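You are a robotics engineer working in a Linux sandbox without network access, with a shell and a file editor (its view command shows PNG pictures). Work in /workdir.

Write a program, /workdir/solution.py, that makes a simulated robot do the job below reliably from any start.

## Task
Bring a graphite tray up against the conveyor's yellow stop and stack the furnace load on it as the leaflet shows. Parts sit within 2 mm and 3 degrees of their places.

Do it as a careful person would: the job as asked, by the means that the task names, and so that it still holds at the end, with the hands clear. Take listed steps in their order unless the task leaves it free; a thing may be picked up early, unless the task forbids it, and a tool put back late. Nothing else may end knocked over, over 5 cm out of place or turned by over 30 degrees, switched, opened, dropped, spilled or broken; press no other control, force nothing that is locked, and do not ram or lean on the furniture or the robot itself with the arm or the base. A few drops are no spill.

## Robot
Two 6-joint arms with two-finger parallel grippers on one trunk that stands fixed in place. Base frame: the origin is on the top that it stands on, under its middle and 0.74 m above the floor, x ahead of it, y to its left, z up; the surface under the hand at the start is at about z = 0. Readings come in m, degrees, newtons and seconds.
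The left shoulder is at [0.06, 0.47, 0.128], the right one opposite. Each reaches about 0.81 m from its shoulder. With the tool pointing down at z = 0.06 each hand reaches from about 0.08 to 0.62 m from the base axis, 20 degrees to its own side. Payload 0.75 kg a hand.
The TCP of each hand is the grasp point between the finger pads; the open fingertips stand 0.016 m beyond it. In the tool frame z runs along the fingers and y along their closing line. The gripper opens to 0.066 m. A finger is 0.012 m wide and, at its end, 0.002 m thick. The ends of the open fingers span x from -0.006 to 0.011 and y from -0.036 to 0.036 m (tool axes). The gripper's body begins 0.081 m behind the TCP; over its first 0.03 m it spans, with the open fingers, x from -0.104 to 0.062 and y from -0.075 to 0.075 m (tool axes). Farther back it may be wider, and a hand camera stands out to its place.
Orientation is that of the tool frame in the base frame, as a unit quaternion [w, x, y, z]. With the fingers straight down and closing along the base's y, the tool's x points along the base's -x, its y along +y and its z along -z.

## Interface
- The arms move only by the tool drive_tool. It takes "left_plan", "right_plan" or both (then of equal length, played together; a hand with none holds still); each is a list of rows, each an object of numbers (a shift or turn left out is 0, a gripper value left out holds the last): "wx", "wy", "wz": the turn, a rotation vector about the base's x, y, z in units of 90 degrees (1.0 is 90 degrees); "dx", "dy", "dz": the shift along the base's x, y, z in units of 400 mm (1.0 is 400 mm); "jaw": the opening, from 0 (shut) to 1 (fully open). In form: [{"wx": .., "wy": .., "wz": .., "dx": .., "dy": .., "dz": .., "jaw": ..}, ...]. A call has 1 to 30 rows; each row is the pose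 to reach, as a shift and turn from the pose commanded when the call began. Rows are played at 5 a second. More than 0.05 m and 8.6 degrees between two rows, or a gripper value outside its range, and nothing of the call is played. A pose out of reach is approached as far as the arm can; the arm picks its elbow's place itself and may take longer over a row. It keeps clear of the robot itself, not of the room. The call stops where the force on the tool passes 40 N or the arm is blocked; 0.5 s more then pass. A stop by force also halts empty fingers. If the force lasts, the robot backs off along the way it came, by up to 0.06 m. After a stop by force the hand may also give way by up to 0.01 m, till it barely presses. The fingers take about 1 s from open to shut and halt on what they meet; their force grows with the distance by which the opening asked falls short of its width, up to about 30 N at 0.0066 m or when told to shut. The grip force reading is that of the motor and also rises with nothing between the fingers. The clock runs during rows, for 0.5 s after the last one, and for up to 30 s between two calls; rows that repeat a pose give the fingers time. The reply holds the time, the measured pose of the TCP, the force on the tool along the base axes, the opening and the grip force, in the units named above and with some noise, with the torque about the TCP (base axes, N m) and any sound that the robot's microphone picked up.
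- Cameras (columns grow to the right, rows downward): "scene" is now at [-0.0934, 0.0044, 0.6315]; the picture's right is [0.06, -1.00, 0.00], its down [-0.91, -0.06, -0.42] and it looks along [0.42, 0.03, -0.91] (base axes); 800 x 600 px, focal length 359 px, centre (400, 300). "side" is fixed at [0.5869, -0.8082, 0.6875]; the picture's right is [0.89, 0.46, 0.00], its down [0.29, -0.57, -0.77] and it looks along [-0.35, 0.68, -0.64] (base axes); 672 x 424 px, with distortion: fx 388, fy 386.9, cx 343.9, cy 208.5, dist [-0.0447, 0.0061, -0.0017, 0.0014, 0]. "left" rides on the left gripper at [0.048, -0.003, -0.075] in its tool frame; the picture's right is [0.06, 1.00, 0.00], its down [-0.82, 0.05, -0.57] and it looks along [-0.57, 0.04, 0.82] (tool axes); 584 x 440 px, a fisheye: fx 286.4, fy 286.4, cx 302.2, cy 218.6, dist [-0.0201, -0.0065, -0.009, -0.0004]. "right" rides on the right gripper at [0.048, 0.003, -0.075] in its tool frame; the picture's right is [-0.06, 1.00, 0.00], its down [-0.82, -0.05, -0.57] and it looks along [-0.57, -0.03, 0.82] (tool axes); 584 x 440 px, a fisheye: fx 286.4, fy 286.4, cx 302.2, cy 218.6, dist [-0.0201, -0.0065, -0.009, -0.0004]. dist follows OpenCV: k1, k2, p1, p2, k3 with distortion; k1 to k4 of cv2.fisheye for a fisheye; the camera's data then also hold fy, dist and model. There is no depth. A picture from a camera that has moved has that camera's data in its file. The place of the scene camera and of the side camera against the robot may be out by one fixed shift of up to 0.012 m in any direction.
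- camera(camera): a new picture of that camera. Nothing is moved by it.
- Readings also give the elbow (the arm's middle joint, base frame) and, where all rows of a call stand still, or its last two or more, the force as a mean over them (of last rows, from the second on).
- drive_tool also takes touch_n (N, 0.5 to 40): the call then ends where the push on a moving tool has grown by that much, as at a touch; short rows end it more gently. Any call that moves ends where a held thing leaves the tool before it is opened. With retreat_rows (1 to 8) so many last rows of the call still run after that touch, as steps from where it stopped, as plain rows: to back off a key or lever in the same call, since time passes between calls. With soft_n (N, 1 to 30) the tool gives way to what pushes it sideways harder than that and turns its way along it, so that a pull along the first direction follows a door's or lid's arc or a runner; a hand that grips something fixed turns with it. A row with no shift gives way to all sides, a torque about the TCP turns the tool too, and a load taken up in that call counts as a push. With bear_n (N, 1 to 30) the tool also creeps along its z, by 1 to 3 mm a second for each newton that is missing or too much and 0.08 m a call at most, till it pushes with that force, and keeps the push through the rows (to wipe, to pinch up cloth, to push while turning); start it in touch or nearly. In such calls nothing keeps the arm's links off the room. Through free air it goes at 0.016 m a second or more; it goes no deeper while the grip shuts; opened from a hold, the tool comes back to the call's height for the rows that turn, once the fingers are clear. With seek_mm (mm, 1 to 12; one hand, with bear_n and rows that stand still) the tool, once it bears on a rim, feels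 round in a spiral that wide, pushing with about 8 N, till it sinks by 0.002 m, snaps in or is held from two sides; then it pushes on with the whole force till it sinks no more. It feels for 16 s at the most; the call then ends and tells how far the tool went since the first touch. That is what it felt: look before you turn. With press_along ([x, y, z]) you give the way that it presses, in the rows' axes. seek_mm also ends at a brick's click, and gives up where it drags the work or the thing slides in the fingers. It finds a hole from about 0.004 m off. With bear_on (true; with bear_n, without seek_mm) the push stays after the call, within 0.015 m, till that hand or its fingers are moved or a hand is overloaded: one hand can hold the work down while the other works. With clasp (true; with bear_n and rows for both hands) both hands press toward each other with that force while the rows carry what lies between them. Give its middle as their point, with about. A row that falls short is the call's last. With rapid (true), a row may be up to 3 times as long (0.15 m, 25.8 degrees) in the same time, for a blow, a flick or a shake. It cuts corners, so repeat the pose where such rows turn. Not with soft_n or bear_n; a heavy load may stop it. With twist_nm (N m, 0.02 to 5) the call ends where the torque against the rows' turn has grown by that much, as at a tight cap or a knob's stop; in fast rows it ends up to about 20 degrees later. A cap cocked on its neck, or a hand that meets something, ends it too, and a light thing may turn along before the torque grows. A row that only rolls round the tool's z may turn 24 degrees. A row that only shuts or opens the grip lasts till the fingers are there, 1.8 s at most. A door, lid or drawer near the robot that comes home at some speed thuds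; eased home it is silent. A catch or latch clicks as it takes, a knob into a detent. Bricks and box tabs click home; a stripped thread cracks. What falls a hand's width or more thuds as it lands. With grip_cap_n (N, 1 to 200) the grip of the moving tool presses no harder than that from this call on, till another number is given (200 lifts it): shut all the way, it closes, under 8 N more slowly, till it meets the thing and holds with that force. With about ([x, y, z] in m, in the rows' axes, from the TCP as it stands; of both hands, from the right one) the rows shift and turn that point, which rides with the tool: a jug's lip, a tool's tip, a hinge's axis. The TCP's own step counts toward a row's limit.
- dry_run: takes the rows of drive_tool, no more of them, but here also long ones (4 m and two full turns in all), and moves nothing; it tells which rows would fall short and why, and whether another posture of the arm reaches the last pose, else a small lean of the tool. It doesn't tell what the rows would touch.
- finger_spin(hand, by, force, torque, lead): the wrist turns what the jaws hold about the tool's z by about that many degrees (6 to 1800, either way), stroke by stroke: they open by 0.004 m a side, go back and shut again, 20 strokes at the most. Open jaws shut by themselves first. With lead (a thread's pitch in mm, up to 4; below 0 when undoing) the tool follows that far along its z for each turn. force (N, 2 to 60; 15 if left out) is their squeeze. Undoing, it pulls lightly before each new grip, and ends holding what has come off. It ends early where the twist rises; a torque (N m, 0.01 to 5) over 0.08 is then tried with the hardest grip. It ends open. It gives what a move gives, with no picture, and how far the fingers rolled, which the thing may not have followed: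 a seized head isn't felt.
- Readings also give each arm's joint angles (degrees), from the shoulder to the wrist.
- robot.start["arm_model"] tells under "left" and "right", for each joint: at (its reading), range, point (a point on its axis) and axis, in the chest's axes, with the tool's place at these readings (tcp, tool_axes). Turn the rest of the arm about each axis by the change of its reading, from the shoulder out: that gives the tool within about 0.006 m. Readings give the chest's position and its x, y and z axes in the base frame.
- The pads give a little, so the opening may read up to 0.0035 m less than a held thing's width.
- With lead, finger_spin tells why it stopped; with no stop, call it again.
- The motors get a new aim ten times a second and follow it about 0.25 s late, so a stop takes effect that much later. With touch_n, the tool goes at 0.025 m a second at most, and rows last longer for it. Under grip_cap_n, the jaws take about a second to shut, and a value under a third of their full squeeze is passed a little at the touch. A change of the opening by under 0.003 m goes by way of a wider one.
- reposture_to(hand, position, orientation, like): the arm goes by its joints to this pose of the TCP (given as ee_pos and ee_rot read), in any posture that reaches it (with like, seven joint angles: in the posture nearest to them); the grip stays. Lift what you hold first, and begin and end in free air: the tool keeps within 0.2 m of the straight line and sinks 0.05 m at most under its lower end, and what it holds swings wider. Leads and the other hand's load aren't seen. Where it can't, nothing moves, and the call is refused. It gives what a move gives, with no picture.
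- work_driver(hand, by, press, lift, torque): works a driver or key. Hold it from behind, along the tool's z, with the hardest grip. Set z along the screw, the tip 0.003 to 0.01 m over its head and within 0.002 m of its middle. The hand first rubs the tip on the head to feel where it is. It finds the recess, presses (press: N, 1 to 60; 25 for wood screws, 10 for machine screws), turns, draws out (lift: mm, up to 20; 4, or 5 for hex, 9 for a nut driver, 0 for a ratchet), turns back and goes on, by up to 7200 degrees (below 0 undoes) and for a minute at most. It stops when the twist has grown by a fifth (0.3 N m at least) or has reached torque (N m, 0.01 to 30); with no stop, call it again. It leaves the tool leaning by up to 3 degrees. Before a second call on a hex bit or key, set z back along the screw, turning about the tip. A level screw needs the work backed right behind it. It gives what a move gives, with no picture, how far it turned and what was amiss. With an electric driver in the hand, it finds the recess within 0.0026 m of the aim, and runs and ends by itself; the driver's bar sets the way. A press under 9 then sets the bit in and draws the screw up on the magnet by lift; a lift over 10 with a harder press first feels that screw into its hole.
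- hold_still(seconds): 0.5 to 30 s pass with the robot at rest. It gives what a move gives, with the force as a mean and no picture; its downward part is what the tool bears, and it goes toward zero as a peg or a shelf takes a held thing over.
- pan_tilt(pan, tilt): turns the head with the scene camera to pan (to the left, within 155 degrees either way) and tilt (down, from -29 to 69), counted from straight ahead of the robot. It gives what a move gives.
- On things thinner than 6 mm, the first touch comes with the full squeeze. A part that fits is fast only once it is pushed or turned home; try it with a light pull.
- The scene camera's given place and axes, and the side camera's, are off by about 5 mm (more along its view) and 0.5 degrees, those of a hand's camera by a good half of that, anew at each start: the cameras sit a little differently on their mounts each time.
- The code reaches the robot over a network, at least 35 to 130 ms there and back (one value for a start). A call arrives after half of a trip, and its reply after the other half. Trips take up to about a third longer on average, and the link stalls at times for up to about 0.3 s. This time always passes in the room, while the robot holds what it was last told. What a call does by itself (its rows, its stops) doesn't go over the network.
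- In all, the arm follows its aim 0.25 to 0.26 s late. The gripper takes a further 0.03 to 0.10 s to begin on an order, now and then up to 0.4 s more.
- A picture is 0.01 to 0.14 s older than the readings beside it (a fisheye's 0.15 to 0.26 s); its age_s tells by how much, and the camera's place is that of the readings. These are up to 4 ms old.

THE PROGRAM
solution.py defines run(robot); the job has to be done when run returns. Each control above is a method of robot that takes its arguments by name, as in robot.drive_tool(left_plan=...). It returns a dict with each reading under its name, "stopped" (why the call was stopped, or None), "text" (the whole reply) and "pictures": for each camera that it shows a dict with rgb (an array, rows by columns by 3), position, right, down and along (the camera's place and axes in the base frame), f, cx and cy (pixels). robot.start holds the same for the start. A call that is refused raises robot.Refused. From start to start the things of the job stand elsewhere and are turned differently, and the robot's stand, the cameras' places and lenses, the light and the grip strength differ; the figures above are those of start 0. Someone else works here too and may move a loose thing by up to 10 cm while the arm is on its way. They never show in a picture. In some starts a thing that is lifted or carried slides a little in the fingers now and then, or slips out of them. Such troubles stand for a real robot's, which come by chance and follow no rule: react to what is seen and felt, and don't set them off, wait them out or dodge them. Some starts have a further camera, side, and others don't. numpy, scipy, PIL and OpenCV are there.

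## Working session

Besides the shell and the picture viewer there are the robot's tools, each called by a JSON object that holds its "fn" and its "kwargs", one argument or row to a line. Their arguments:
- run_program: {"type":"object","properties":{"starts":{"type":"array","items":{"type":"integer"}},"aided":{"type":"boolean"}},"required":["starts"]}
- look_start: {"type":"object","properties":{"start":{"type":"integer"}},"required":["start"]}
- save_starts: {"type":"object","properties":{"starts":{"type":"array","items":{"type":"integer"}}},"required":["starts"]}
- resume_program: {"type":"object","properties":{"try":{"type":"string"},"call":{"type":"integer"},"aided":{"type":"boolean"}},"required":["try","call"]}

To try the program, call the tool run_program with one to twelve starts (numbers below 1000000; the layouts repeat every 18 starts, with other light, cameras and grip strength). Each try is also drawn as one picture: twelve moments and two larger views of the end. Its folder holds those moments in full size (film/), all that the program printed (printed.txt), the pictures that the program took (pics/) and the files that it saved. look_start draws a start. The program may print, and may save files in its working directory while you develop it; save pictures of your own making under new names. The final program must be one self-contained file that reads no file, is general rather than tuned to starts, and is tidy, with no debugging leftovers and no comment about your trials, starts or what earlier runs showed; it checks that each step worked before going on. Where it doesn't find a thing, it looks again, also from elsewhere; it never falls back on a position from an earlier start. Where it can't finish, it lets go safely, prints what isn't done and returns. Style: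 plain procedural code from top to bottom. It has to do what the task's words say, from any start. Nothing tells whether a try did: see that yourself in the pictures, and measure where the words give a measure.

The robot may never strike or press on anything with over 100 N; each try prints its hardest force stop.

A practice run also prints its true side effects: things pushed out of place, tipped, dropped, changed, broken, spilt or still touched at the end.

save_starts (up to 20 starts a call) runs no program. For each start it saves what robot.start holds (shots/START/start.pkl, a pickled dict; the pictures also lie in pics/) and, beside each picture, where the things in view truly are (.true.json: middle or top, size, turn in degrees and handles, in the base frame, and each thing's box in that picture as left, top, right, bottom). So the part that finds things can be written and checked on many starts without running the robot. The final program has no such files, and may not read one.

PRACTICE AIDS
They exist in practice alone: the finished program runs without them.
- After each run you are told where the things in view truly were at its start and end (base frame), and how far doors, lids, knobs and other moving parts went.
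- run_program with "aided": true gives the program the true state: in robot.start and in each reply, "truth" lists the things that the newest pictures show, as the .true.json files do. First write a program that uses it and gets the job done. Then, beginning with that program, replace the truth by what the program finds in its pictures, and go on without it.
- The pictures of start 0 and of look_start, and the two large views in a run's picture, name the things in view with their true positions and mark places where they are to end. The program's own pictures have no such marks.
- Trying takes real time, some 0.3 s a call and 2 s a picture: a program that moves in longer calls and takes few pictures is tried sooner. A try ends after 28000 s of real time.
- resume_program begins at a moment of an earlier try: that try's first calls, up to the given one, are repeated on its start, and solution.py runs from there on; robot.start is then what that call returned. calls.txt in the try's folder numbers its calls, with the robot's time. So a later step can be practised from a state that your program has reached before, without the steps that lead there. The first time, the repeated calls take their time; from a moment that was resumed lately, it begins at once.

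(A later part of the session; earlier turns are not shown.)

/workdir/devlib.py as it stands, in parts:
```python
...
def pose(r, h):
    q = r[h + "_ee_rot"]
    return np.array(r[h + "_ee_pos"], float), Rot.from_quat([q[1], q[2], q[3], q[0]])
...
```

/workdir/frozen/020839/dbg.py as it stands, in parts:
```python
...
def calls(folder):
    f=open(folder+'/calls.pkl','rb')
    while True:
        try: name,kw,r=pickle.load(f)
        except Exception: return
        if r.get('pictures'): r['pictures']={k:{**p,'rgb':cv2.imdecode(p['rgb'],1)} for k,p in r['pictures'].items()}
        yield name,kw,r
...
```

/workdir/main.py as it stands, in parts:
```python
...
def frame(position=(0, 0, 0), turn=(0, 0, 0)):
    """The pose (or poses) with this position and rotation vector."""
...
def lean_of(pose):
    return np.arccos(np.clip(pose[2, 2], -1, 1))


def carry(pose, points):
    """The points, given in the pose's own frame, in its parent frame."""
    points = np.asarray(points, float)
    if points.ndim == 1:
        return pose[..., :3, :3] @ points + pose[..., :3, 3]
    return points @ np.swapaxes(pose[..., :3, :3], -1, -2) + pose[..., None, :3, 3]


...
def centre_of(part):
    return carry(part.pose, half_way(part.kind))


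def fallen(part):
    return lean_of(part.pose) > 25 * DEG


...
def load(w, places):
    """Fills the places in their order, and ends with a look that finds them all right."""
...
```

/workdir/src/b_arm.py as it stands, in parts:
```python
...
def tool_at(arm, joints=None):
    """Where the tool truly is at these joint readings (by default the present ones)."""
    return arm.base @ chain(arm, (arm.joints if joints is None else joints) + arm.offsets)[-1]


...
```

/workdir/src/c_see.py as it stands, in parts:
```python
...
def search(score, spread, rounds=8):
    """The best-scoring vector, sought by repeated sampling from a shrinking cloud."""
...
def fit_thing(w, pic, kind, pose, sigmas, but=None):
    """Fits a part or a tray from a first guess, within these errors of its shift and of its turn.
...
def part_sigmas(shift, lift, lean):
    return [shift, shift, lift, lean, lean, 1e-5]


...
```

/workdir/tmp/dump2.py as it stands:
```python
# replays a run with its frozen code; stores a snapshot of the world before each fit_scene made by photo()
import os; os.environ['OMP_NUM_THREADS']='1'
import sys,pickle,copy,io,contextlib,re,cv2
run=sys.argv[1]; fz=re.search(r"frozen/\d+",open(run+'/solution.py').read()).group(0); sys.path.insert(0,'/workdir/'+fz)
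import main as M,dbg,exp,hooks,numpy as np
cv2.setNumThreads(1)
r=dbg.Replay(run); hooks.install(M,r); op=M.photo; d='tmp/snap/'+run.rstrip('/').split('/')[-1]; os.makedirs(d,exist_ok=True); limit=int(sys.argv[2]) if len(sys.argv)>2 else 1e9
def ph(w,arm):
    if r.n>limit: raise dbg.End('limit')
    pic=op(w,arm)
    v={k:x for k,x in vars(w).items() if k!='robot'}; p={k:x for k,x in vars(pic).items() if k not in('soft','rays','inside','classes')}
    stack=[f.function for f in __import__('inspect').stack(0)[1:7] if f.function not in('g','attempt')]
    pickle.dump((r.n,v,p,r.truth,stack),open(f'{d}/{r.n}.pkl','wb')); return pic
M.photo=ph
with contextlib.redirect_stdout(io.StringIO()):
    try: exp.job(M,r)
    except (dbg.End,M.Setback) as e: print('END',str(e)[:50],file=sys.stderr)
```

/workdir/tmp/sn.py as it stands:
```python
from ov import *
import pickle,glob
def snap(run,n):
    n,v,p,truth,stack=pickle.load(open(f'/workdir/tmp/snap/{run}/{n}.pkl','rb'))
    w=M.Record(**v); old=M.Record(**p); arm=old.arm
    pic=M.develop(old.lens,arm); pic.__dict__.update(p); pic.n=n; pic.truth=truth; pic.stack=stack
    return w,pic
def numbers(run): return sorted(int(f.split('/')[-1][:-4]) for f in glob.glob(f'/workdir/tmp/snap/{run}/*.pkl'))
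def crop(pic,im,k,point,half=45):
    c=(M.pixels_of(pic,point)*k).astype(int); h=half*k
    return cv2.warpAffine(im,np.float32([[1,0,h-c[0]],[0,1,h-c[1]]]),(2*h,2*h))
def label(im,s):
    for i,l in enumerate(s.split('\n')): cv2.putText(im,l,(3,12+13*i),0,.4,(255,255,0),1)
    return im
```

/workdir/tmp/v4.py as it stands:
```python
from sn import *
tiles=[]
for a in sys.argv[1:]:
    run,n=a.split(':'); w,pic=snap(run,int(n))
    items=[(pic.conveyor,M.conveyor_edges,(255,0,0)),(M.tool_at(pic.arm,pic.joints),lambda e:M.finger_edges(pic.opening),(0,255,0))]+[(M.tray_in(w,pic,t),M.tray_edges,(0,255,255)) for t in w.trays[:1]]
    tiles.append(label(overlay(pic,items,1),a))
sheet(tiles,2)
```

```bash
cd /workdir; python3 tmp/dump2.py runs/016_start39 200; grep -E "PICK|CLOSED|inhand|Setback" runs/016_start39/log.txt | sed -n 1,40p | cut -c1-150; python3 - <<'EOF'
import dbg,numpy as np
for i,(n,kw,r) in enumerate(dbg.calls('runs/016_start39')):
    if 88<=i<=118:
        if n=='camera': print(i,[(t['centre'],t['tilt']) for t in r['truth'] if 'ring' in t['name']][:6])
        else: print(i,r['right_ee_pos'],r['right_grip_width'],r['right_ft_force'],r['right_joint angles'])
EOF
```

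```text
[49 120s] CLOSED tray 13.6 grip [ 2.04  0.   21.16] [ 0. -0. -1.]
[87 187s] PICK right ring(270,-354,6 lean 0 to -56) ([265, -355, 7], 0, -149.0)
Setback: the right hand missed the ring.
[97 214s] PICK right ring(226,-156,6 lean 0 to 123) ([220, -157, 7], 0, -163.0)
Setback: the right hand missed the ring.
[107 236s] PICK right ring(244,-218,8 lean 0 to 56) ([241, -219, 7], 0, -96.0)
[116 254s] CLOSED ring 27.9 grip [ 5.89  0.   22.95] [-0.42  0.   -0.91]
[118 257s] inhand True [ 4.42 -0.1  25.14] [-23.96   0.44] grasp [ 5.89  0.   22.95]
[120 262s] inhand True [ 4.71 -0.14 24.62] [-24.41   0.47] grasp [ 5.89  0.   22.95]
[127 279s] inhand True [ 4.44 -0.23 24.88] [-24.23   0.39] grasp [ 5.89  0.   22.95]
[131 284s] PICK right ring(181,-224,8 lean 0 to 126) ([177, -225, 7], 0, -144.0)
[140 304s] CLOSED ring 28.3 grip [ 2.39  0.   22.72] [-0.25 -0.   -0.97]
[142 307s] inhand True [ 1.95 -0.01 23.83] [-14.94  -0.32] grasp [ 2.39  0.   22.72]
[144 311s] inhand True [ 2.09 -0.11 23.76] [-15.05  -0.27] grasp [ 2.39  0.   22.72]
[151 327s] inhand True [ 2.   -0.23 23.88] [-15.2   0.3] grasp [ 2.39  0.   22.72]
[155 333s] PICK right ring(231,-147,8 lean 0 to -167) ([227, -148, 7], 0, -165.0)
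[164 351s] CLOSED ring 28.6 grip [ 2.34  0.   22.55] [-0.25  0.   -0.97]
[166 354s] inhand True [ 2.58  0.02 23.56] [-15.04   0.15] grasp [ 2.34  0.   22.55]
[168 359s] inhand True [ 2.63  0.15 23.47] [-15.03  -0.23] grasp [ 2.34  0.   22.55]
[172 367s] inhand True [ 3.4  -0.1  24.05] [-15.23   0.  ] grasp [ 2.34  0.   22.55]
[176 372s] PICK right ring(198,-391,6 lean 0 to -75) ([191, -392, 7], 0, -3.0)
Setback: the ring has been moved.
[182 388s] PICK right ring(285,-345,8 lean 0 to 109) ([280, -346, 7], 0, -146.0)
[191 404s] CLOSED ring 28.4 grip [ 2.08  0.   22.96] [-0.08 -0.   -1.  ]
[193 408s] inhand True [ 2.03 -0.12 24.07] [-4.92  0.23] grasp [ 2.08  0.   22.96]
[195 412s] inhand True [ 2.03 -0.16 24.32] [-5.2   0.63] grasp [ 2.08  0.   22.96]
[203 432s] inhand True [ 1.99 -0.11 24.26] [-5.2   0.43] grasp [ 2.08  0.   22.96]
[207 437s] PICK right ring(202,-319,7 lean 0 to 86) ([196, -319, 7], 0, -7.0)
[216 456s] CLOSED ring 28.5 grip [ 0.16  0.   22.15] [-0.07 -0.   -1.  ]
[218 459s] inhand True [ 0.04  0.12 22.83] [-4.33  0.13] grasp [ 0.16  0.   22.15]
[220 464s] inhand True [ 0.13 -0.09 22.9 ] [-4.77  0.37] grasp [ 0.16  0.   22.15]
[225 474s] inhand True [-0.3   0.09 23.42] [-3.96 -0.47] grasp [ 0.16  0.   22.15]
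[229 480s] PICK right ring(53,-82,7 lean 0 to 165) ([48, -81, 7], 0, -107.0)
[237 496s] CLOSED ring 28.8 grip [ 6.34  0.   22.11] [-0.5   0.   -0.87]
[239 499s] inhand True [ 5.7  -0.14 23.64] [-27.61   0.25] grasp [ 6.34  0.   22.11]
[241 503s] inhand True [ 5.84  0.06 23.51] [-27.66  -0.18] grasp [ 6.34  0.   22.11]
[245 510s] inhand True [ 5.63 -0.47 23.81] [-29.12   1.93] grasp [ 6.34  0.   22.11]
[255 523s] PICK right post(121,-297,22 lean 0 to 135) None
[263 539s] CLOSED post 18.6 grip [ 0.82  0.   34.52] [ 0.01 -0.   -1.  ]
[265 542s] inhand True [ 0.54  0.09 35.43] [ 0.71 -0.03] grasp [ 0.82  0.   34.52]
88 [0.3016, -0.0981, 0.1617] 0.0658 [-0.9, -1.0, 0.7] [44.5, 1.0, 0.0, 111.8, 43.4, 44.5, 112.9]
89 [0.2403, -0.3693, 0.067] 0.0658 [3.6, 2.6, -0.4] [27.9, -37.3, 0.0, 158.3, 2.4, 34.3, 0.5]
90 [([0.048, -0.081, 0.007], 0), ([0.177, -0.225, 0.007], 0), ([0.191, -0.392, 0.007], 0), ([0.241, -0.219, 0.007], 0), ([0.22, -0.157, 0.007], 0), ([0.265, -0.355, 0.007], 0)]
91 [0.2401, -0.3696, 0.0667] 0.046 [1.2, 0.5, 0.1] [27.9, -37.3, 0.0, 158.3, 2.3, 34.3, 0.6]
92 [0.2454, -0.3678, 0.0553] 0.046 [0.6, 0.8, 2.3] [27.3, -33.4, 0.0, 159.0, 3.5, 29.9, -1.1]
93 [([0.048, -0.081, 0.007], 0), ([0.177, -0.225, 0.007], 0), ([0.191, -0.392, 0.007], 0), ([0.241, -0.219, 0.007], 0), ([0.22, -0.157, 0.007], 0), ([0.265, -0.355, 0.007], 0)]
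94 [0.2571, -0.3604, 0.0283] 0.046 [-0.5, 1.0, 2.7] [27.7, -23.3, 0.0, 159.6, 4.7, 19.5, -2.2]
95 [0.2572, -0.3604, 0.0278] 0.0002 [0.1, -0.7, 3.1] [28.0, -23.2, 0.0, 159.7, 3.7, 19.3, -1.0]
96 [0.2567, -0.3608, 0.0274] 0.046 [0.6, -0.1, 1.6] [28.2, -23.2, 0.0, 159.8, 2.8, 19.1, 0.3]
97 [0.2376, -0.3704, 0.0723] 0.046 [0.3, 1.0, -3.8] [28.1, -38.8, 0.0, 157.7, 2.1, 36.6, 0.7]
98 [0.2093, -0.1835, 0.066] 0.0659 [-1.9, -3.0, 0.3] [63.2, -10.2, 0.0, 138.4, -2.6, 27.6, 9.5]
99 [([0.048, -0.081, 0.007], 0), ([0.177, -0.225, 0.007], 0), ([0.191, -0.392, 0.007], 0), ([0.241, -0.219, 0.007], 0), ([0.22, -0.157, 0.007], 0), ([0.28, -0.346, 0.007], 0)]
100 [0.2093, -0.183, 0.0663] 0.0461 [-1.0, -2.6, 0.5] [63.2, -10.2, 0.0, 138.3, -2.4, 27.6, 9.3]
101 [0.2099, -0.1761, 0.0579] 0.0461 [0.1, 0.0, 2.0] [63.9, -7.9, 0.0, 138.3, -3.7, 24.9, 11.2]
102 [0.2098, -0.1781, 0.057] 0.0461 [0.6, -0.4, 2.7] [63.7, -8.2, 0.0, 138.7, -3.5, 24.7, 10.8]
103 [([0.048, -0.081, 0.007], 0), ([0.177, -0.225, 0.007], 0), ([0.191, -0.392, 0.007], 0), ([0.241, -0.219, 0.007], 0), ([0.22, -0.157, 0.007], 0), ([0.28, -0.346, 0.007], 0)]
104 [0.2183, -0.1671, 0.0279] 0.0461 [-0.9, -3.5, 1.2] [63.4, -1.0, 0.0, 138.1, -5.6, 18.5, 13.1]
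105 [0.2194, -0.1643, 0.03] 0.0001 [-1.1, -2.3, 3.4] [63.3, -1.0, 0.0, 137.7, -5.0, 18.3, 12.2]
106 [0.2201, -0.1644, 0.03] 0.0462 [-0.3, -2.6, 1.5] [63.4, -1.0, 0.0, 137.7, -5.6, 18.3, 12.9]
107 [0.2081, -0.1816, 0.0762] 0.0462 [2.0, 1.8, -4.3] [63.9, -11.8, 0.0, 138.0, -3.5, 28.5, 10.9]
108 [0.2279, -0.2435, 0.0714] 0.066 [-0.9, 0.4, 2.0] [50.4, -19.3, 0.0, 145.9, 8.8, 28.9, -12.0]
109 [([0.048, -0.081, 0.007], 0), ([0.177, -0.225, 0.007], 0), ([0.191, -0.392, 0.007], 0), ([0.241, -0.219, 0.007], 0), ([0.227, -0.148, 0.007], 0), ([0.28, -0.346, 0.007], 0)]
110 [0.2273, -0.2444, 0.0702] 0.0458 [-0.7, -1.8, 1.7] [50.4, -19.2, 0.0, 145.9, 8.8, 29.1, -12.0]
111 [0.2295, -0.2384, 0.0593] 0.0458 [0.9, 0.0, 2.3] [51.2, -16.2, 0.0, 146.1, 8.8, 25.7, -11.7]
112 [0.2308, -0.2382, 0.059] 0.0458 [0.8, 0.3, 2.5] [51.0, -16.0, 0.0, 146.0, 8.9, 25.5, -12.0]
113 [([0.048, -0.081, 0.007], 0), ([0.177, -0.225, 0.007], 0), ([0.191, -0.392, 0.007], 0), ([0.241, -0.219, 0.007], 0), ([0.227, -0.148, 0.007], 0), ([0.28, -0.346, 0.007], 0)]
114 [0.2379, -0.2272, 0.0287] 0.0458 [-2.6, -2.5, 1.6] [50.9, -7.8, 0.0, 145.9, 13.9, 18.1, -17.3]
115 [0.2386, -0.2264, 0.0281] 0.0458 [-2.4, -2.7, 1.3] [50.9, -7.6, 0.0, 145.9, 14.0, 17.8, -17.5]
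116 [0.2384, -0.2255, 0.0281] 0.0279 [-3.3, -3.4, 3.5] [51.2, -7.5, 0.0, 145.8, 13.5, 17.6, -16.4]
117 [0.2275, -0.2439, 0.0733] 0.0279 [0.0, 0.1, -4.0] [50.0, -19.5, 0.0, 145.5, 9.7, 30.0, -12.9]
118 [([0.048, -0.081, 0.007], 0), ([0.177, -0.225, 0.007], 0), ([0.191, -0.392, 0.007], 0), ([0.231, -0.236, 0.052], 0), ([0.227, -0.148, 0.007], 0), ([0.28, -0.346, 0.007], 0)]END limit
```

```bash
cd /workdir; for s in 37 39 40 41 43; do python3 tmp/dump2.py runs/016_start$s 2>&1 | tail -1 & if [ $s = 39 ] || [ $s = 41 ]; then wait; fi; done; wait; du -sh tmp/snap; df -h /workdir | tail -1
```

```text
1.5G	tmp/snap
/dev/vda        252G  7.1G   75G   9% /
```

```bash
cd /workdir; cat > tmp/t_h.py <<'EOF'
from sn import *
import re,collections
R=[]
for run in sys.argv[1:]:
    log=open(f'runs/{run}/log.txt').read().split('\n'); ns=numbers(run)
    for i,l in enumerate(log):
        if 'last look' not in l: continue
        n=int(l[1:].split()[0])
        if n not in ns: continue
        w,pic=snap(run,n); tool=M.tool_at(pic.arm)
        part=min(w.parts,key=lambda p:norm(M.centre_of(p)-carry(tool,(0,0,.05))))
        if M.fallen(part): continue
        flat=frame(np.r_[part.pose[:2,3],0])
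        fit=M.fit_thing(w,pic,part.kind,part.pose,M.part_sigmas(4*MM,6*MM,3*DEG),part)
        # the next in-hand picture
        rise=np.nan; z=np.nan
        nxt=[m for m in ns if m>n][0]; w2,p2=snap(run,nxt)
        if p2.arm.holds and p2.arm.holds.kind==part.kind and p2.stack[0]=='pick':
            a=p2.arm; t2=M.tool_at(a); f=M.fit_thing(w2,p2,part.kind,a.holds.pose,M.part_sigmas(2.5*MM,2.5*MM,4*DEG))
            mid=(0,0,M.SHAPES[part.kind].tips+4*MM); f.pose=frame(M.SHAPES[part.kind].looms*t2[:3,2])@f.pose
            rise=(carry(f.pose,mid)-carry(t2@a.grasp,mid))@f.pose[:3,2]
        tilt=180-np.degrees(M.lean_of(tool)); q=np.degrees(pic.joints)
        R.append((run,n,part.kind,pic.arm.index,tilt,part.pose[2,3]*1e3,fit.pose[2,3]*1e3,rise*1e3,(part.pose[2,3]+rise)*1e3,fit.match,q[2],q[4],pic.fitted))
        print('%s %4d %s arm %d tilt %2.0f used z %5.1f free z %5.1f | rise %5.1f true z %5.1f | match %.2f elbow %3.0f wrist %3.0f %s'%R[-1])
pickle.dump(R,open('tmp/h.pkl','wb'))
EOF
python3 tmp/t_h.py 016_start37 016_start39 016_start40 016_start41 016_start43 | cut -c10-
```

```text
37   45 bush arm 1 tilt 11 used z   0.2 free z  -0.6 | rise  -0.5 true z  -0.3 | match 0.79 elbow  34 wrist  83 True
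37  106 ring arm 1 tilt 25 used z   0.1 free z   1.0 | rise   0.1 true z   0.2 | match 0.83 elbow 147 wrist  31 False
37  128 ring arm 1 tilt 15 used z   0.2 free z   0.4 | rise  -0.4 true z  -0.2 | match 0.75 elbow 106 wrist  42 False
37  148 ring arm 1 tilt 15 used z   0.3 free z   0.8 | rise  -0.1 true z   0.2 | match 0.78 elbow 128 wrist  39 True
37  168 ring arm 1 tilt  5 used z   0.2 free z   1.1 | rise  -0.9 true z  -0.7 | match 0.75 elbow 120 wrist  51 True
37  192 ring arm 1 tilt  5 used z  -1.0 free z   0.2 | rise   0.9 true z  -0.1 | match 0.77 elbow 142 wrist  55 False
37  215 ring arm 1 tilt  0 used z  -1.4 free z  -2.6 | rise   0.8 true z  -0.6 | match 0.69 elbow 105 wrist  59 False
37  242 post arm 1 tilt  0 used z   0.6 free z   0.1 | rise   0.4 true z   1.1 | match 0.81 elbow 127 wrist  59 False
37  260 post arm 0 tilt  5 used z   0.1 free z  -0.8 | rise  -0.7 true z  -0.6 | match 0.81 elbow  67 wrist  73 True
37  285 post arm 1 tilt 25 used z   0.5 free z   0.6 | rise  -0.4 true z   0.1 | match 0.84 elbow 102 wrist  34 False
37  308 post arm 1 tilt  0 used z   0.8 free z   0.7 | rise   0.5 true z   1.3 | match 0.86 elbow 118 wrist  60 False
37  330 post arm 1 tilt  0 used z   0.6 free z   0.2 | rise   0.2 true z   0.8 | match 0.87 elbow  99 wrist  63 False
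37  392 bush arm 0 tilt  5 used z  -1.3 free z  -1.0 | rise   2.2 true z   0.9 | match 0.81 elbow  49 wrist  71 False
37  415 bush arm 1 tilt 20 used z  -0.1 free z   0.6 | rise  -2.6 true z  -2.7 | match 0.79 elbow 130 wrist  33 True
37  436 bush arm 1 tilt 15 used z  -0.1 free z   1.8 | rise   1.2 true z   1.1 | match 0.70 elbow  62 wrist  59 False
37  457 bush arm 1 tilt  5 used z  -0.6 free z  -0.3 | rise   0.5 true z  -0.1 | match 0.80 elbow  92 wrist  59 False
37  477 bush arm 1 tilt  5 used z  -1.0 free z   0.4 | rise   0.4 true z  -0.6 | match 0.80 elbow  72 wrist  69 True
37  500 bush arm 1 tilt  5 used z  -1.8 free z  -1.5 | rise   0.0 true z  -1.8 | match 0.85 elbow 140 wrist  65 False
39   93 ring arm 1 tilt 25 used z   2.2 free z   2.4 | rise   nan true z   nan | match 0.77 elbow 148 wrist  30 False
39  103 ring arm 1 tilt 25 used z   1.4 free z   1.1 | rise   nan true z   nan | match 0.75 elbow 128 wrist  25 True
39  113 ring arm 1 tilt 25 used z   1.5 free z   2.4 | rise  -1.5 true z  -0.0 | match 0.81 elbow 135 wrist  26 True
39  137 ring arm 1 tilt 15 used z   0.6 free z   1.3 | rise  -0.6 true z   0.0 | match 0.79 elbow 133 wrist  38 True
39  161 ring arm 1 tilt 15 used z   1.0 free z   1.0 | rise  -0.7 true z   0.3 | match 0.82 elbow 115 wrist  40 True
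39  181 ring arm 1 tilt  5 used z   1.0 free z  -6.4 | rise   nan true z   nan | match 0.07 elbow 144 wrist  56 False
39  188 ring arm 1 tilt  5 used z   0.9 free z   1.2 | rise  -0.8 true z   0.1 | match 0.83 elbow 127 wrist  50 False
39  213 ring arm 1 tilt  5 used z   0.1 free z   1.1 | rise   0.1 true z   0.1 | match 0.84 elbow 136 wrist  52 True
39  234 ring arm 1 tilt 30 used z   1.9 free z   1.7 | rise  -0.8 true z   1.1 | match 0.72 elbow 124 wrist  21 False
39  260 post arm 1 tilt  0 used z   1.5 free z   0.1 | rise  -1.3 true z   0.2 | match 0.81 elbow 135 wrist  60 False
39  278 post arm 0 tilt  0 used z  -1.0 free z  -1.3 | rise  -0.7 true z  -1.7 | match 0.83 elbow  63 wrist  75 False
39  301 post arm 1 tilt 25 used z   1.0 free z   1.5 | rise  -1.0 true z  -0.0 | match 0.86 elbow 126 wrist  28 False
39  323 post arm 1 tilt  0 used z   0.4 free z   0.7 | rise  -1.4 true z  -1.0 | match 0.90 elbow  72 wrist  71 False
39  345 post arm 1 tilt  0 used z   0.2 free z  -0.3 | rise  -0.2 true z   0.0 | match 0.85 elbow  88 wrist  65 True
39  412 bush arm 0 tilt  5 used z   0.0 free z   0.9 | rise  -0.1 true z  -0.1 | match 0.81 elbow 108 wrist  57 True
39  434 bush arm 1 tilt 20 used z   1.7 free z   2.1 | rise   0.2 true z   1.9 | match 0.70 elbow  73 wrist  48 False
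39  460 bush arm 1 tilt 15 used z   4.1 free z   4.3 | rise  -0.5 true z   3.6 | match 0.71 elbow  64 wrist  58 False
39  481 bush arm 1 tilt  5 used z  -0.3 free z   1.3 | rise   1.0 true z   0.7 | match 0.81 elbow 101 wrist  54 False
39  502 bush arm 1 tilt 10 used z   1.4 free z   2.2 | rise  -1.0 true z   0.5 | match 0.77 elbow  46 wrist  71 False
39  526 bush arm 1 tilt 25 used z   1.1 free z   1.8 | rise   0.5 true z   1.6 | match 0.71 elbow  65 wrist  47 False
40   91 ring arm 0 tilt  5 used z  -2.1 free z  -1.3 | rise   1.4 true z  -0.6 | match 0.71 elbow  50 wrist  77 False
40  116 ring arm 1 tilt 25 used z   2.2 free z   2.7 | rise  -0.9 true z   1.3 | match 0.80 elbow 131 wrist  25 True
40  137 ring arm 1 tilt 20 used z   1.3 free z   1.5 | rise  -0.6 true z   0.7 | match 0.79 elbow 115 wrist  34 True
40  159 ring arm 1 tilt 15 used z   1.6 free z   1.1 | rise  -1.3 true z   0.3 | match 0.81 elbow 109 wrist  42 False
40  186 ring arm 1 tilt 15 used z   3.2 free z   3.5 | rise  -1.1 true z   2.0 | match 0.81 elbow 143 wrist  43 True
40  209 ring arm 1 tilt 15 used z   0.7 free z   1.2 | rise  -0.5 true z   0.2 | match 0.82 elbow  87 wrist  52 True
40  241 post arm 0 tilt  0 used z  -0.9 free z  -0.6 | rise   1.3 true z   0.4 | match 0.85 elbow  72 wrist  73 True
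40  262 post arm 1 tilt  0 used z   2.8 free z   3.2 | rise  -0.5 true z   2.4 | match 0.89 elbow  83 wrist  68 False
40  283 post arm 0 tilt  0 used z  -0.4 free z  -0.5 | rise  -2.1 true z  -2.5 | match 0.83 elbow  67 wrist  75 False
40  304 post arm 1 tilt 10 used z   0.3 free z   0.7 | rise  -0.0 true z   0.3 | match 0.88 elbow  75 wrist  60 False
40  326 post arm 1 tilt  0 used z   1.7 free z   1.6 | rise  -0.1 true z   1.7 | match 0.88 elbow 117 wrist  59 False
40  428 bush arm 1 tilt  0 used z  -0.7 free z  -0.2 | rise  -0.0 true z  -0.7 | match 0.83 elbow  74 wrist  70 False
40  447 bush arm 0 tilt  0 used z  -1.0 free z  -1.0 | rise   0.9 true z  -0.1 | match 0.82 elbow  69 wrist  73 False
40  478 bush arm 1 tilt 31 used z   1.7 free z   2.0 | rise  -0.8 true z   0.8 | match 0.77 elbow  83 wrist  32 False
40  502 bush arm 1 tilt 25 used z   4.2 free z   2.6 | rise  -0.7 true z   3.5 | match 0.63 elbow 140 wrist  28 False
40  523 bush arm 1 tilt 20 used z   0.8 free z   2.2 | rise  -1.7 true z  -0.9 | match 0.69 elbow 103 wrist  38 False
40  543 bush arm 1 tilt 15 used z   6.0 free z   4.0 | rise  -3.3 true z   2.6 | match 0.66 elbow 132 wrist  42 False
40  567 bush arm 1 tilt 20 used z   0.8 free z   0.7 | rise  -1.8 true z  -1.0 | match 0.77 elbow  51 wrist  59 False
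41   50 bush arm 0 tilt  5 used z  -1.8 free z  -4.1 | rise  -2.7 true z  -4.5 | match 0.82 elbow  43 wrist  77 True
41  120 ring arm 1 tilt 14 used z   0.8 free z   1.5 | rise  -1.0 true z  -0.2 | match 0.74 elbow 142 wrist  42 True
41  140 ring arm 1 tilt  5 used z   0.6 free z   1.1 | rise  -1.1 true z  -0.4 | match 0.69 elbow 117 wrist  50 True
41  161 ring arm 1 tilt  5 used z   0.6 free z   1.4 | rise  -0.2 true z   0.3 | match 0.79 elbow 128 wrist  49 False
41  184 ring arm 1 tilt  0 used z  -1.7 free z  -2.9 | rise   0.4 true z  -1.3 | match 0.69 elbow 111 wrist  55 True
41  204 ring arm 1 tilt  0 used z  -3.1 free z  -3.3 | rise   2.5 true z  -0.6 | match 0.63 elbow 143 wrist  58 False
41  227 ring arm 1 tilt  0 used z  -0.4 free z  -3.5 | rise   0.1 true z  -0.3 | match 0.70 elbow 107 wrist  57 True
41  254 post arm 1 tilt 25 used z   1.5 free z   0.7 | rise  -0.6 true z   0.9 | match 0.73 elbow 104 wrist  31 False
41  276 post arm 1 tilt 15 used z   1.0 free z   1.9 | rise  -0.6 true z   0.4 | match 0.79 elbow 135 wrist  42 False
41  303 post arm 0 tilt 15 used z   0.1 free z   0.1 | rise  -1.6 true z  -1.5 | match 0.84 elbow  50 wrist  62 False
41  324 post arm 1 tilt  0 used z   0.2 free z   0.3 | rise  -0.3 true z  -0.1 | match 0.85 elbow  89 wrist  64 False
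41  349 post arm 1 tilt  0 used z   0.1 free z   0.8 | rise   1.7 true z   1.8 | match 0.75 elbow 134 wrist  59 False
41  417 bush arm 0 tilt  5 used z  -1.1 free z  -1.2 | rise   0.0 true z  -1.1 | match 0.83 elbow  83 wrist  58 True
41  438 bush arm 0 tilt  0 used z  -2.2 free z  -1.1 | rise  -0.3 true z  -2.6 | match 0.79 elbow  53 wrist  75 False
41  459 bush arm 1 tilt  5 used z  -0.7 free z   0.9 | rise   0.9 true z   0.3 | match 0.76 elbow  95 wrist  55 False
41  490 bush arm 1 tilt  1 used z  -0.7 free z  -0.7 | rise   0.0 true z  -0.7 | match 0.86 elbow  94 wrist  61 False
41  519 bush arm 1 tilt  0 used z  -1.0 free z  -1.0 | rise  -0.7 true z  -1.7 | match 0.83 elbow 136 wrist  56 False
41  553 bush arm 1 tilt  0 used z   1.0 free z   1.3 | rise   0.7 true z   1.6 | match 0.85 elbow  63 wrist  73 False
43   93 ring arm 1 tilt 25 used z   0.7 free z   1.7 | rise   0.1 true z   0.9 | match 0.55 elbow 116 wrist  25 False
43  116 ring arm 1 tilt 15 used z   2.7 free z   3.9 | rise  -0.4 true z   2.3 | match 0.74 elbow 130 wrist  37 False
43  140 ring arm 1 tilt 15 used z   2.2 free z   2.5 | rise  -0.5 true z   1.6 | match 0.75 elbow 134 wrist  37 True
43  164 ring arm 1 tilt  5 used z   0.6 free z   1.3 | rise  -0.3 true z   0.3 | match 0.78 elbow 122 wrist  48 False
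43  184 ring arm 1 tilt  0 used z   0.3 free z  -1.9 | rise   1.5 true z   1.8 | match 0.57 elbow 141 wrist  57 False
43  205 ring arm 1 tilt  5 used z   0.1 free z  -1.9 | rise   0.9 true z   0.9 | match 0.70 elbow 140 wrist  61 False
43  233 post arm 1 tilt  0 used z   3.2 free z   3.9 | rise  -0.5 true z   2.7 | match 0.81 elbow 122 wrist  56 False
43  252 post arm 0 tilt  0 used z  -0.4 free z  -0.7 | rise  -1.1 true z  -1.5 | match 0.77 elbow  68 wrist  71 False
43  276 post arm 1 tilt 25 used z   4.0 free z   3.4 | rise  -2.8 true z   1.2 | match 0.82 elbow 140 wrist  29 False
43  297 post arm 1 tilt  5 used z  -0.5 free z  -0.2 | rise  -0.7 true z  -1.2 | match 0.82 elbow  82 wrist  62 True
43  320 post arm 1 tilt 20 used z   0.0 free z   0.7 | rise  -0.3 true z  -0.3 | match 0.77 elbow  55 wrist  57 False
43  393 bush arm 1 tilt 25 used z   1.1 free z  -1.2 | rise  -3.5 true z  -2.5 | match 0.60 elbow  81 wrist  37 False
43  410 bush arm 1 tilt 25 used z  -0.3 free z  -0.9 | rise   1.2 true z   0.9 | match 0.56 elbow  84 wrist  36 False
43  431 bush arm 1 tilt 20 used z   0.7 free z   1.3 | rise   0.0 true z   0.7 | match 0.81 elbow 125 wrist  31 True
43  453 bush arm 1 tilt 15 used z   0.8 free z   1.2 | rise  -2.5 true z  -1.8 | match 0.77 elbow 140 wrist  40 False
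43  475 bush arm 1 tilt 10 used z   1.4 free z   2.5 | rise  -0.3 true z   1.2 | match 0.74 elbow  89 wrist  52 False
43  494 bush arm 1 tilt  5 used z  -1.4 free z   0.1 | rise   2.3 true z   0.9 | match 0.78 elbow  76 wrist  62 False
43  527 bush arm 1 tilt  0 used z   0.1 free z   0.3 | rise   1.0 true z   1.1 | match 0.85 elbow  84 wrist  64 False
```

```bash
cd /workdir; cat > tmp/t_d.py <<'EOF'
import re,sys,glob,numpy as np,collections
np.set_printoptions(suppress=True,precision=2)
R=collections.defaultdict(list)
for f in sys.argv[1:]:
    L=open(f+'/log.txt').read().split('\n')
    for i,l in enumerate(L):
        if 'travel' in l: q=np.array(re.search(r'q \[(.*?)\]',l).group(1).split(),float)
        if 'descend miss' in l and 'last look' in L[i-1]:
            m=np.array(re.search(r'miss \[(.*?)\]',l).group(1).split(),float); t=int(l.split()[-1]); h=np.radians(q[0])
            R[min(t//10,2),q[2]>110].append([m[0]*np.cos(h)+m[1]*np.sin(h),-m[0]*np.sin(h)+m[1]*np.cos(h),m[2]])
for k in sorted(R): v=np.array(R[k]); print(k,len(v),v.mean(0),v.std(0),v.min(0),v.max(0))
EOF
python3 tmp/t_d.py runs/015* runs/016*
```

```text
(0, np.False_) 52 [-0.46  0.73 -0.25] [0.77 1.02 1.  ] [-3.76 -1.64 -3.47] [1.34 2.38 1.47]
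(0, np.True_) 29 [-0.62  0.02  0.07] [0.6  0.94 0.72] [-1.98 -1.45 -1.4 ] [0.82 1.45 2.35]
(1, np.False_) 15 [-0.7   0.25  0.36] [0.95 1.13 0.85] [-2.51 -1.89 -1.7 ] [0.83 1.54 1.44]
(1, np.True_) 18 [-0.88  0.45  0.28] [1.04 1.1  1.56] [-3.   -1.52 -1.79] [1.31 2.17 5.82]
(2, np.False_) 13 [-0.81 -0.    1.23] [1.25 0.99 0.62] [-3.66 -1.64  0.43] [1.01 1.3  2.99]
(2, np.True_) 22 [-0.7   0.04  0.59] [0.98 1.32 0.8 ] [-2.38 -3.05 -1.63] [1.7  2.37 1.61]
```

```bash
cd /workdir; grep -B8 -A3 "Setback" runs/016_start41/log.txt | cut -c1-200; grep -B16 -A3 "Setback" runs/016_start43/log.txt | cut -c1-200;  grep -B8 -A3 "Setback" runs/016_start40/log.txt | cut -c1-200
```

```text
[276 560s]   last look 1.00 0.79 [-0.31 -0.01  0.77]
[278 564s] descend miss [-1.2   1.24 -0.7 ] [0.16 0.72 0.37] tilt 15
[279 566s] CLOSED post 18.5 grip [ 4.98  0.   33.64] [-0.25 -0.   -0.97]
[281 568s] photo right False off  [0. 0.] [0 0] {}
[281 568s] inhand True [ 4.54  0.11 34.31] [-14.84  -0.01] grasp [ 4.98  0.   33.64]
[282 575s] travel right [229.2   76.   119.44] q [ 72. -43.  47.   1.  70.   3.] miss [ 0.4   0.67 -0.12 -0.26  0.27  0.15]
[283 575s] photo right False off  [0.58 0.   0.67 0.8 ] [66  0 81 47] {}
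[283 575s] inhand True [ 4.82  0.13 33.97] [-14.77   0.04] grasp [ 4.98  0.   33.64]
Setback: the tray cannot be made out.
[284 579s] travel right [ 129.09 -124.     69.06] q [ 79. -80. 113.  -0.  42.   4.] miss [ 0.18 -0.   -0.24 -0.46  0.24  0.68]
[285 579s] photo right True off [ 0.1 -0.3  0. ] [0.92 0.  ] [85  0] {}
[285 579s] inhand True [ 4.7   0.07 34.54] [-15.2   -0.26] grasp [ 4.98  0.   33.64]
[382 788s] SIGHT [-0.02  0.36  0.78] [ 0.13  0.2  -0.11] tool [294.66  27.99 118.15] F [-4.1, 9.8, 5.4] ([300, 29, 98], 0, -90.0)
[386 794s] photo right True off [-0.7  2.6 -2.7] [0.92 0.78 0.89] [179  76 281] {1: (([  0.22, 122.8 ,  91.39]), ([ 0.27,  0.43, -0.03]))}
[387 794s] photo left True off [1.4 0.4 0.3] [0.88 0.78 0.87] [ 94  76 207] {1: (([  0.43, 123.19,  90.88]), ([ 0.26,  0.14, -0.14]))}
[387 794s] TRAY SET [  0.34 123.08  90.97] [ 0.25  0.17 -0.15] ([300, 29, 98], 0, -90.0)
[387 794s] PICK right bush(528,-176,10 lean 0 to -159) ([529, -179, 11], 0, 40.0)
[388 802s] travel left [340.  470.1 220. ] q [  1. -93.  95.  -2.  87.   2.] miss [-0.27 -0.27  0.08 -0.08 -0.15 -0.27]
[389 808s] travel right [ 505.7  -189.4    70.53] q [ 34. -56.  82.  -6.  38.   8.] miss [ 0.16 -0.   -0.03 -0.5   0.03  0.75]
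[390 808s] photo right False off  [0.  0.8] [ 0 76] {}
[390 808s] parts 16 bbbbbb
[392 813s] settle 1 miss [-0.66  0.46  0.36] bias [-0.15 -0.85 -0.36  0.21 -0.16 -0.36]
[393 813s] photo right False off  [0.   0.86] [ 0 75] {}
[393 813s]   last look 1.00 0.59 [ 1.74  1.12 -1.92]
[394 816s] descend miss [ 0.01 -1.81  1.4 ] [ 0.06 -0.05 -0.1 ] tilt 25
[395 817s] CLOSED bush 18.8 grip [ 7.2   0.   27.02] [-0.42  0.   -0.91]
[397 820s] photo right False off  [0. 0.] [0 0] {}
[397 820s] inhand True [ 1.78 -0.6  33.29] [-12.08   1.83] grasp [ 1.78 -0.6  32.39]
Setback: the bush cannot be set down as it is held.
[399 826s] travel right [ 456.08 -213.58   67.92] q [ 33. -59.  84.   0.  52.  -3.] miss [-0.28 -0.1   0.56  0.64 -0.59 -0.87]
[400 826s] photo right False off  [0.88 0.  ] [56  0] {}
[400 826s] inhand True [ 7.54 -0.1  27.34] [-23.66   0.8 ] grasp [ 7.54 -0.1  26.44]
[362 747s] photo right True off [ 0.   2.8 -0.1] [0.97 0.76 0.82] [222  77  92] {0: (([ -0.12, 123.05,  52.87]), ([-0.1 ,  0.13, -0.22]))}
[363 753s] travel left [307.05 443.29 124.88] q [ -8. -96. 116.   3.  72.  86.] miss [-0.39 -0.67 -0.08  0.24  0.06 -0.59]
[364 753s] photo left True off [-0.5 -0.6 -0.3] [0.94 0.79 0.96 0.86] [211  77  41 213] {0: (([ -0.11, 123.03,  52.87]), ([-0.11,  0.14, -0.18])), 1: (([  0.4, 491.2,  52.5]), ([-0.09,  0.18, -0.4 ]))
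[367 760s] settle 2 miss [-0.31 -0.17 -0.37] bias [-0.01 -0.59 -0.59 -0.14  0.23  0.13]
[369 764s] descend miss [0.86 0.16 0.76] [0.07 0.31 0.19] tilt 0
[370 764s] photo left True off [-0.5 -0.1 -0.4] [0.97 0.81 0.97 0.76] [ 48  77  65 120] {0: (([ -0.14, 123.  ,  52.9 ]), ([-0.1 ,  0.15, -0.15])), 1: (([  0.46, 491.48,  52.68]), ([-0.04,  0.15, -0.66
[371 766s] CLOSED tray 13.7 grip [ 1.22  0.   22.68] [ 0. -0. -1.]
[372 768s] guided [-2.01  0.   -2.15] [ 0.17  0.79 -0.08] bias [ 0.07 -0.9  -0.63 -0.19  0.01  0.18]
Setback: the left arm was stopped (stopped in row 14 (left hand): the held thing left the tool; the commanded pose is now the measured one).
[375 780s] travel right [ 340.  -470.1  220. ] q [  1. -93.  96.  -2.  89.   7.] miss [ 0.36 -0.75  0.76 -0.3  -0.84  0.73]
[377 786s] travel left [287.82 338.53 222.29] q [-24. -90.  93.  -7. 101. -40.] miss [-0.14  0.09 -0.32  0.03  0.42  0.19]
[378 786s] photo left True off [-1.  -0.7  0.4] [0.96 0.69 0.93] [330  77  77] {0: (([  0.03, 123.06,  52.87]), ([-0.11,  0.14, -0.2 ]))}
```

```bash
cd /workdir; cat tmp/v3.py; python3 tmp/v4.py 016_start41:283 016_start43:397; cp tmp/m.png tmp/m2.png; python3 tmp/v3.py 016_start43 397 400
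```

```text
from sn import *
tiles=[]; row2=[]
run=sys.argv[1]
for n in sys.argv[2:]:
    w,pic=snap(run,int(n)); arm=pic.arm; part=arm.holds
    tool=M.tool_at(arm); f=M.fit_thing(w,pic,part.kind,part.pose,M.part_sigmas(2.5*MM,2.5*MM,4*DEG))
    g=inv(tool)@f.pose; c=carry(tool,(0,0,.012))
    im=overlay(pic,[(f.pose,lambda e:M.part_edges(part.kind,e),(255,0,0))],3)
    tiles.append(label(crop(pic,overlay(pic,[],3),3,c,52),n)); row2.append(label(crop(pic,im,3,c,52),f'{g[:3,3]*1000}\n{np.degrees(g[:2,2])} {f.match:.2f}'))
k=4; out=[]
for i in range(0,len(tiles),k):
    pad=[tiles[0]*0]*(k-len(tiles[i:i+k])); out+=tiles[i:i+k]+pad+row2[i:i+k]+pad
sheet(out,k)
```

View /workdir/tmp/m2.png

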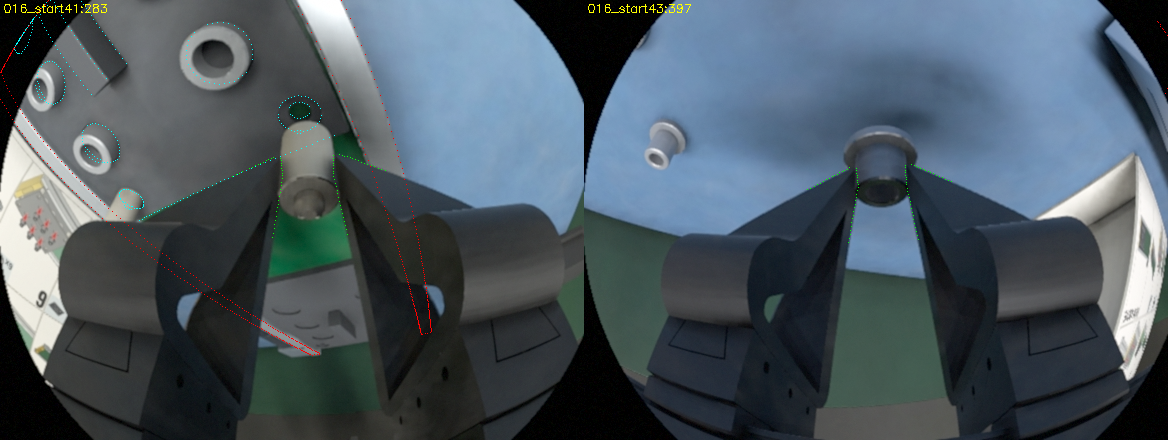

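View /workdir/tmp/m.png

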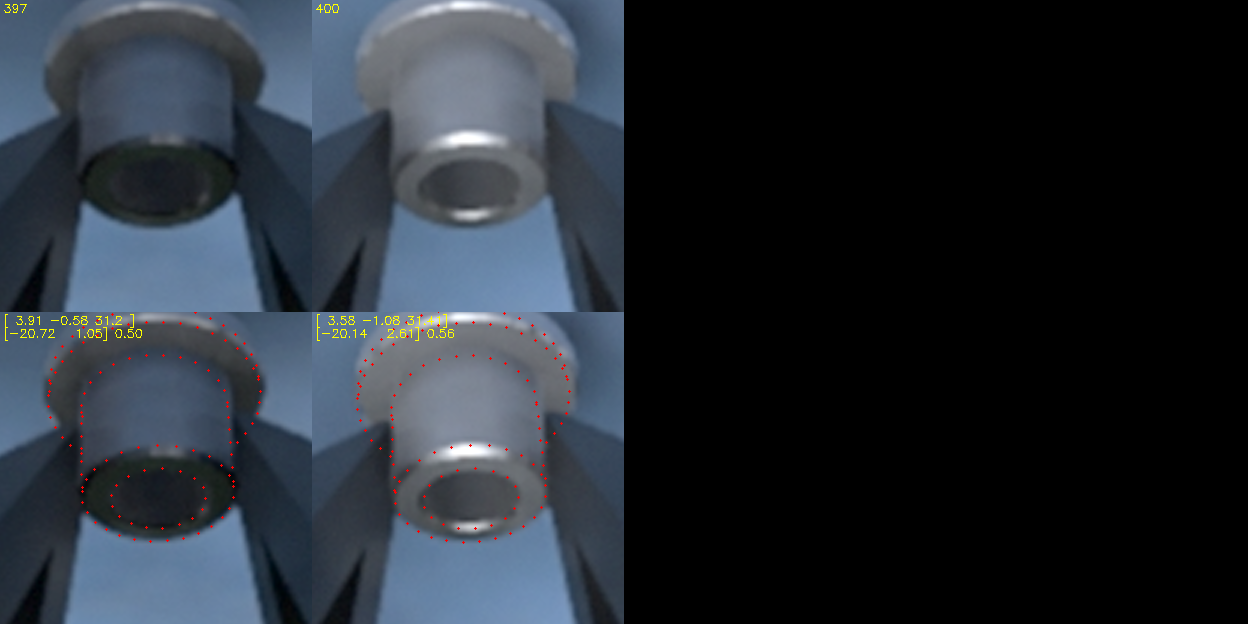

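```bash
cd /workdir; cat > tmp/t_ih.py <<'EOF'
from sn import *
from itertools import product
for run in sys.argv[1:]:
    prev=None; M_=[]
    for n in numbers(run):
        n_,v,p,truth,stack=pickle.load(open(f'/workdir/tmp/snap/{run}/{n}.pkl','rb'))
        arm=p['arm']
        if not arm.holds or arm.holds.kind=='tray' or arm.righting: continue
        w,pic=snap(run,n); arm=pic.arm; part=arm.holds; tool=M.tool_at(arm); sig=M.part_sigmas(2.5*MM,2.5*MM,4*DEG)
        fit=M.fit_thing(w,pic,part.kind,part.pose,sig); M_.append(fit.match)
        if fit.match<0.66:
            pads=tool@frame((M.TIP_X,0,M.TIP_Z-4*MM))
            sl=[pads@frame((x*MM,0,z*MM),(0,t*DEG,0))@inv(pads) for x,z,t in product((-5,0,5),(0,5),(-14,0,14))]
            b=max([M.fit_thing(w,pic,part.kind,s@part.pose,sig) for s in sl],key=lambda f:f.evidence)
            d=lambda f:f"{(inv(tool)@f)[:3,3]*1000} {np.degrees((inv(tool)@f)[0,2]):.0f}"
            print(run[9:],n,stack[0],part.kind,'prior',d(part.pose),f'first {fit.match:.2f}',d(fit.pose),f'best {b.match:.2f}',d(b.pose))
    print(run,np.percentile(M_,[0,10,50,90]))
EOF
python3 tmp/t_ih.py 016_start37 016_start39 016_start40 016_start41 016_start43 015_start36
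```

```text
37 482 pick bush prior [ 2.87 -0.   25.79] -5 first 0.61 [ 2.68  0.02 24.51] -3 best 0.62 [ 2.88 -0.15 24.37] -3
016_start37 [0.61 0.69 0.78 0.85]
39 506 pick bush prior [ 3.73  0.   26.45] -10 first 0.62 [ 2.38  0.08 26.69] -7 best 0.65 [ 2.89 -0.15 21.4 ] 4
39 508 seat bush prior [ 2.89 -0.15 22.3 ] 4 first 0.56 [ 3.49  0.46 21.47] 1 best 0.70 [ 4.21  0.15 24.73] -9
016_start39 [0.56 0.69 0.77 0.82]
40 435 put_aside bush prior [ 1.41 -0.36 26.32] 1 first 0.65 [ 1.78 -0.3  24.61] 1 best 0.65 [ 1.78 -0.3  24.61] 1
40 482 pick bush prior [ 5.3   0.   27.14] -28 first 0.56 [ 5.22  0.1  27.23] -28 best 0.60 [ 5.43 -0.02 28.93] -30
40 528 pick bush prior [ 5.67 -0.   27.66] -19 first 0.65 [ 3.07 -0.59 29.31] -16 best 0.67 [ 5.68 -0.24 26.12] -19
40 548 pick bush prior [ 4.66  0.   24.49] -14 first 0.65 [ 2.61 -0.41 27.44] -11 best 0.65 [ 2.61 -0.41 27.44] -11
40 558 seat bush prior [ 4.1  -0.39 27.09] -14 first 0.64 [ 2.48 -0.89 26.85] -10 best 0.69 [ 3.96 -0.53 25.3 ] -12
40 572 pick bush prior [ 7.36  0.   28.26] -19 first 0.60 [ 5.29 -0.84 29.79] -15 best 0.60 [ 5.19 -0.85 30.09] -15
016_start40 [0.56 0.66 0.76 0.84]
41 423 seat bush prior [ 3.12  0.   27.94] -7 first 0.63 [ 3.15  0.12 26.83] -7 best 0.65 [ 3.3   0.19 26.67] -7
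41 445 seat bush prior [ 1.59  0.36 27.03] -1 first 0.65 [ 2.21  0.53 25.99] -3 best 0.70 [ 2.25  0.43 26.44] -4
41 449 seat bush prior [ 2.11  0.53 27.1 ] -3 first 0.63 [ 2.37  0.06 25.18] -2 best 0.70 [ 3.75  0.56 27.91] -15
016_start41 [0.63 0.69 0.73 0.84]
43 130 seat ring prior [ 1.34  0.03 24.34] -15 first 0.63 [ 1.09 -0.04 23.55] -15 best 0.63 [ 0.99  0.12 23.68] -15
43 259 seat post prior [ 0.91  0.02 34.29] -0 first 0.64 [ 0.83  0.06 33.93] -0 best 0.65 [ 0.84  0.07 33.75] -0
43 266 seat post prior [ 0.94  0.05 34.2 ] -0 first 0.60 [ 0.83  0.09 33.1 ] 1 best 0.60 [ 0.83  0.09 33.1 ] 1
43 310 seat post prior [ 3.73 -0.19 35.14] -6 first 0.65 [ 2.7  -0.34 35.53] -5 best 0.66 [ 0.39 -1.06 37.71] -3
43 397 pick bush prior [ 7.2  -0.   27.02] -24 first 0.50 [ 3.91 -0.58 31.2 ] -21 best 0.51 [ 1.78 -0.6  32.39] -12
43 400 put_aside bush prior [ 1.78 -0.6  33.29] -12 first 0.56 [ 3.58 -1.08 31.41] -20 best 0.69 [ 7.54 -0.1  26.44] -24
43 417 seat bush prior [ 8.44 -0.15 25.12] -24 first 0.65 [ 9.47 -0.27 21.87] -23 best 0.65 [ 9.46 -0.26 22.08] -24
43 438 seat bush prior [ 6.55  0.04 27.22] -19 first 0.64 [ 7.06 -0.08 25.11] -19 best 0.64 [ 7.06 -0.08 25.11] -19
43 443 seat bush prior [ 6.6  -0.13 26.92] -19 first 0.64 [ 6.47 -0.2  25.47] -17 best 0.64 [ 6.47 -0.2  25.47] -17
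43 458 pick bush prior [ 4.23  0.   26.83] -14 first 0.62 [ 1.28 -0.53 29.1 ] -11 best 0.62 [ 1.28 -0.53 29.1 ] -11
43 482 seat bush prior [ 2.58 -0.03 26.  ] -9 first 0.66 [ 2.9  -0.05 24.29] -9 best 0.67 [ 2.72 -0.08 24.74] -9
43 485 seat bush prior [ 2.58 -0.08 25.78] -9 first 0.56 [ 2.63 -0.01 23.66] -7 best 0.60 [ 2.79 -0.21 23.71] -8
016_start43 [0.5  0.63 0.73 0.82]
36 131 seat ring prior [-1.7  -0.23 20.61] -14 first 0.60 [-1.38 -0.34 20.18] -14 best 0.60 [-1.54 -0.28 20.49] -14
36 399 pick bush prior [ 7.16 -0.   27.14] -24 first 0.55 [ 6.8  -0.17 26.41] -24 best 0.57 [ 7.   -0.09 26.13] -24
36 423 pick bush prior [ 3.97  0.   26.96] -15 first 0.66 [ 3.46 -0.35 26.06] -14 best 0.66 [ 3.46 -0.35 26.06] -14
36 426 seat bush prior [ 3.16 -0.39 26.65] -14 first 0.66 [ 3.67 -0.24 25.65] -14 best 0.66 [ 3.67 -0.24 25.65] -14
36 442 pick bush prior [ 4.86  0.   27.67] -15 first 0.60 [ 4.62 -0.39 27.84] -18 best 0.61 [ 4.71 -0.4  27.78] -18
36 463 seat bush prior [ 2.2  -0.64 22.88] -3 first 0.66 [ 2.75 -0.24 21.97] -3 best 0.66 [ 2.75 -0.24 21.97] -3
015_start36 [0.55 0.66 0.76 0.84]
```

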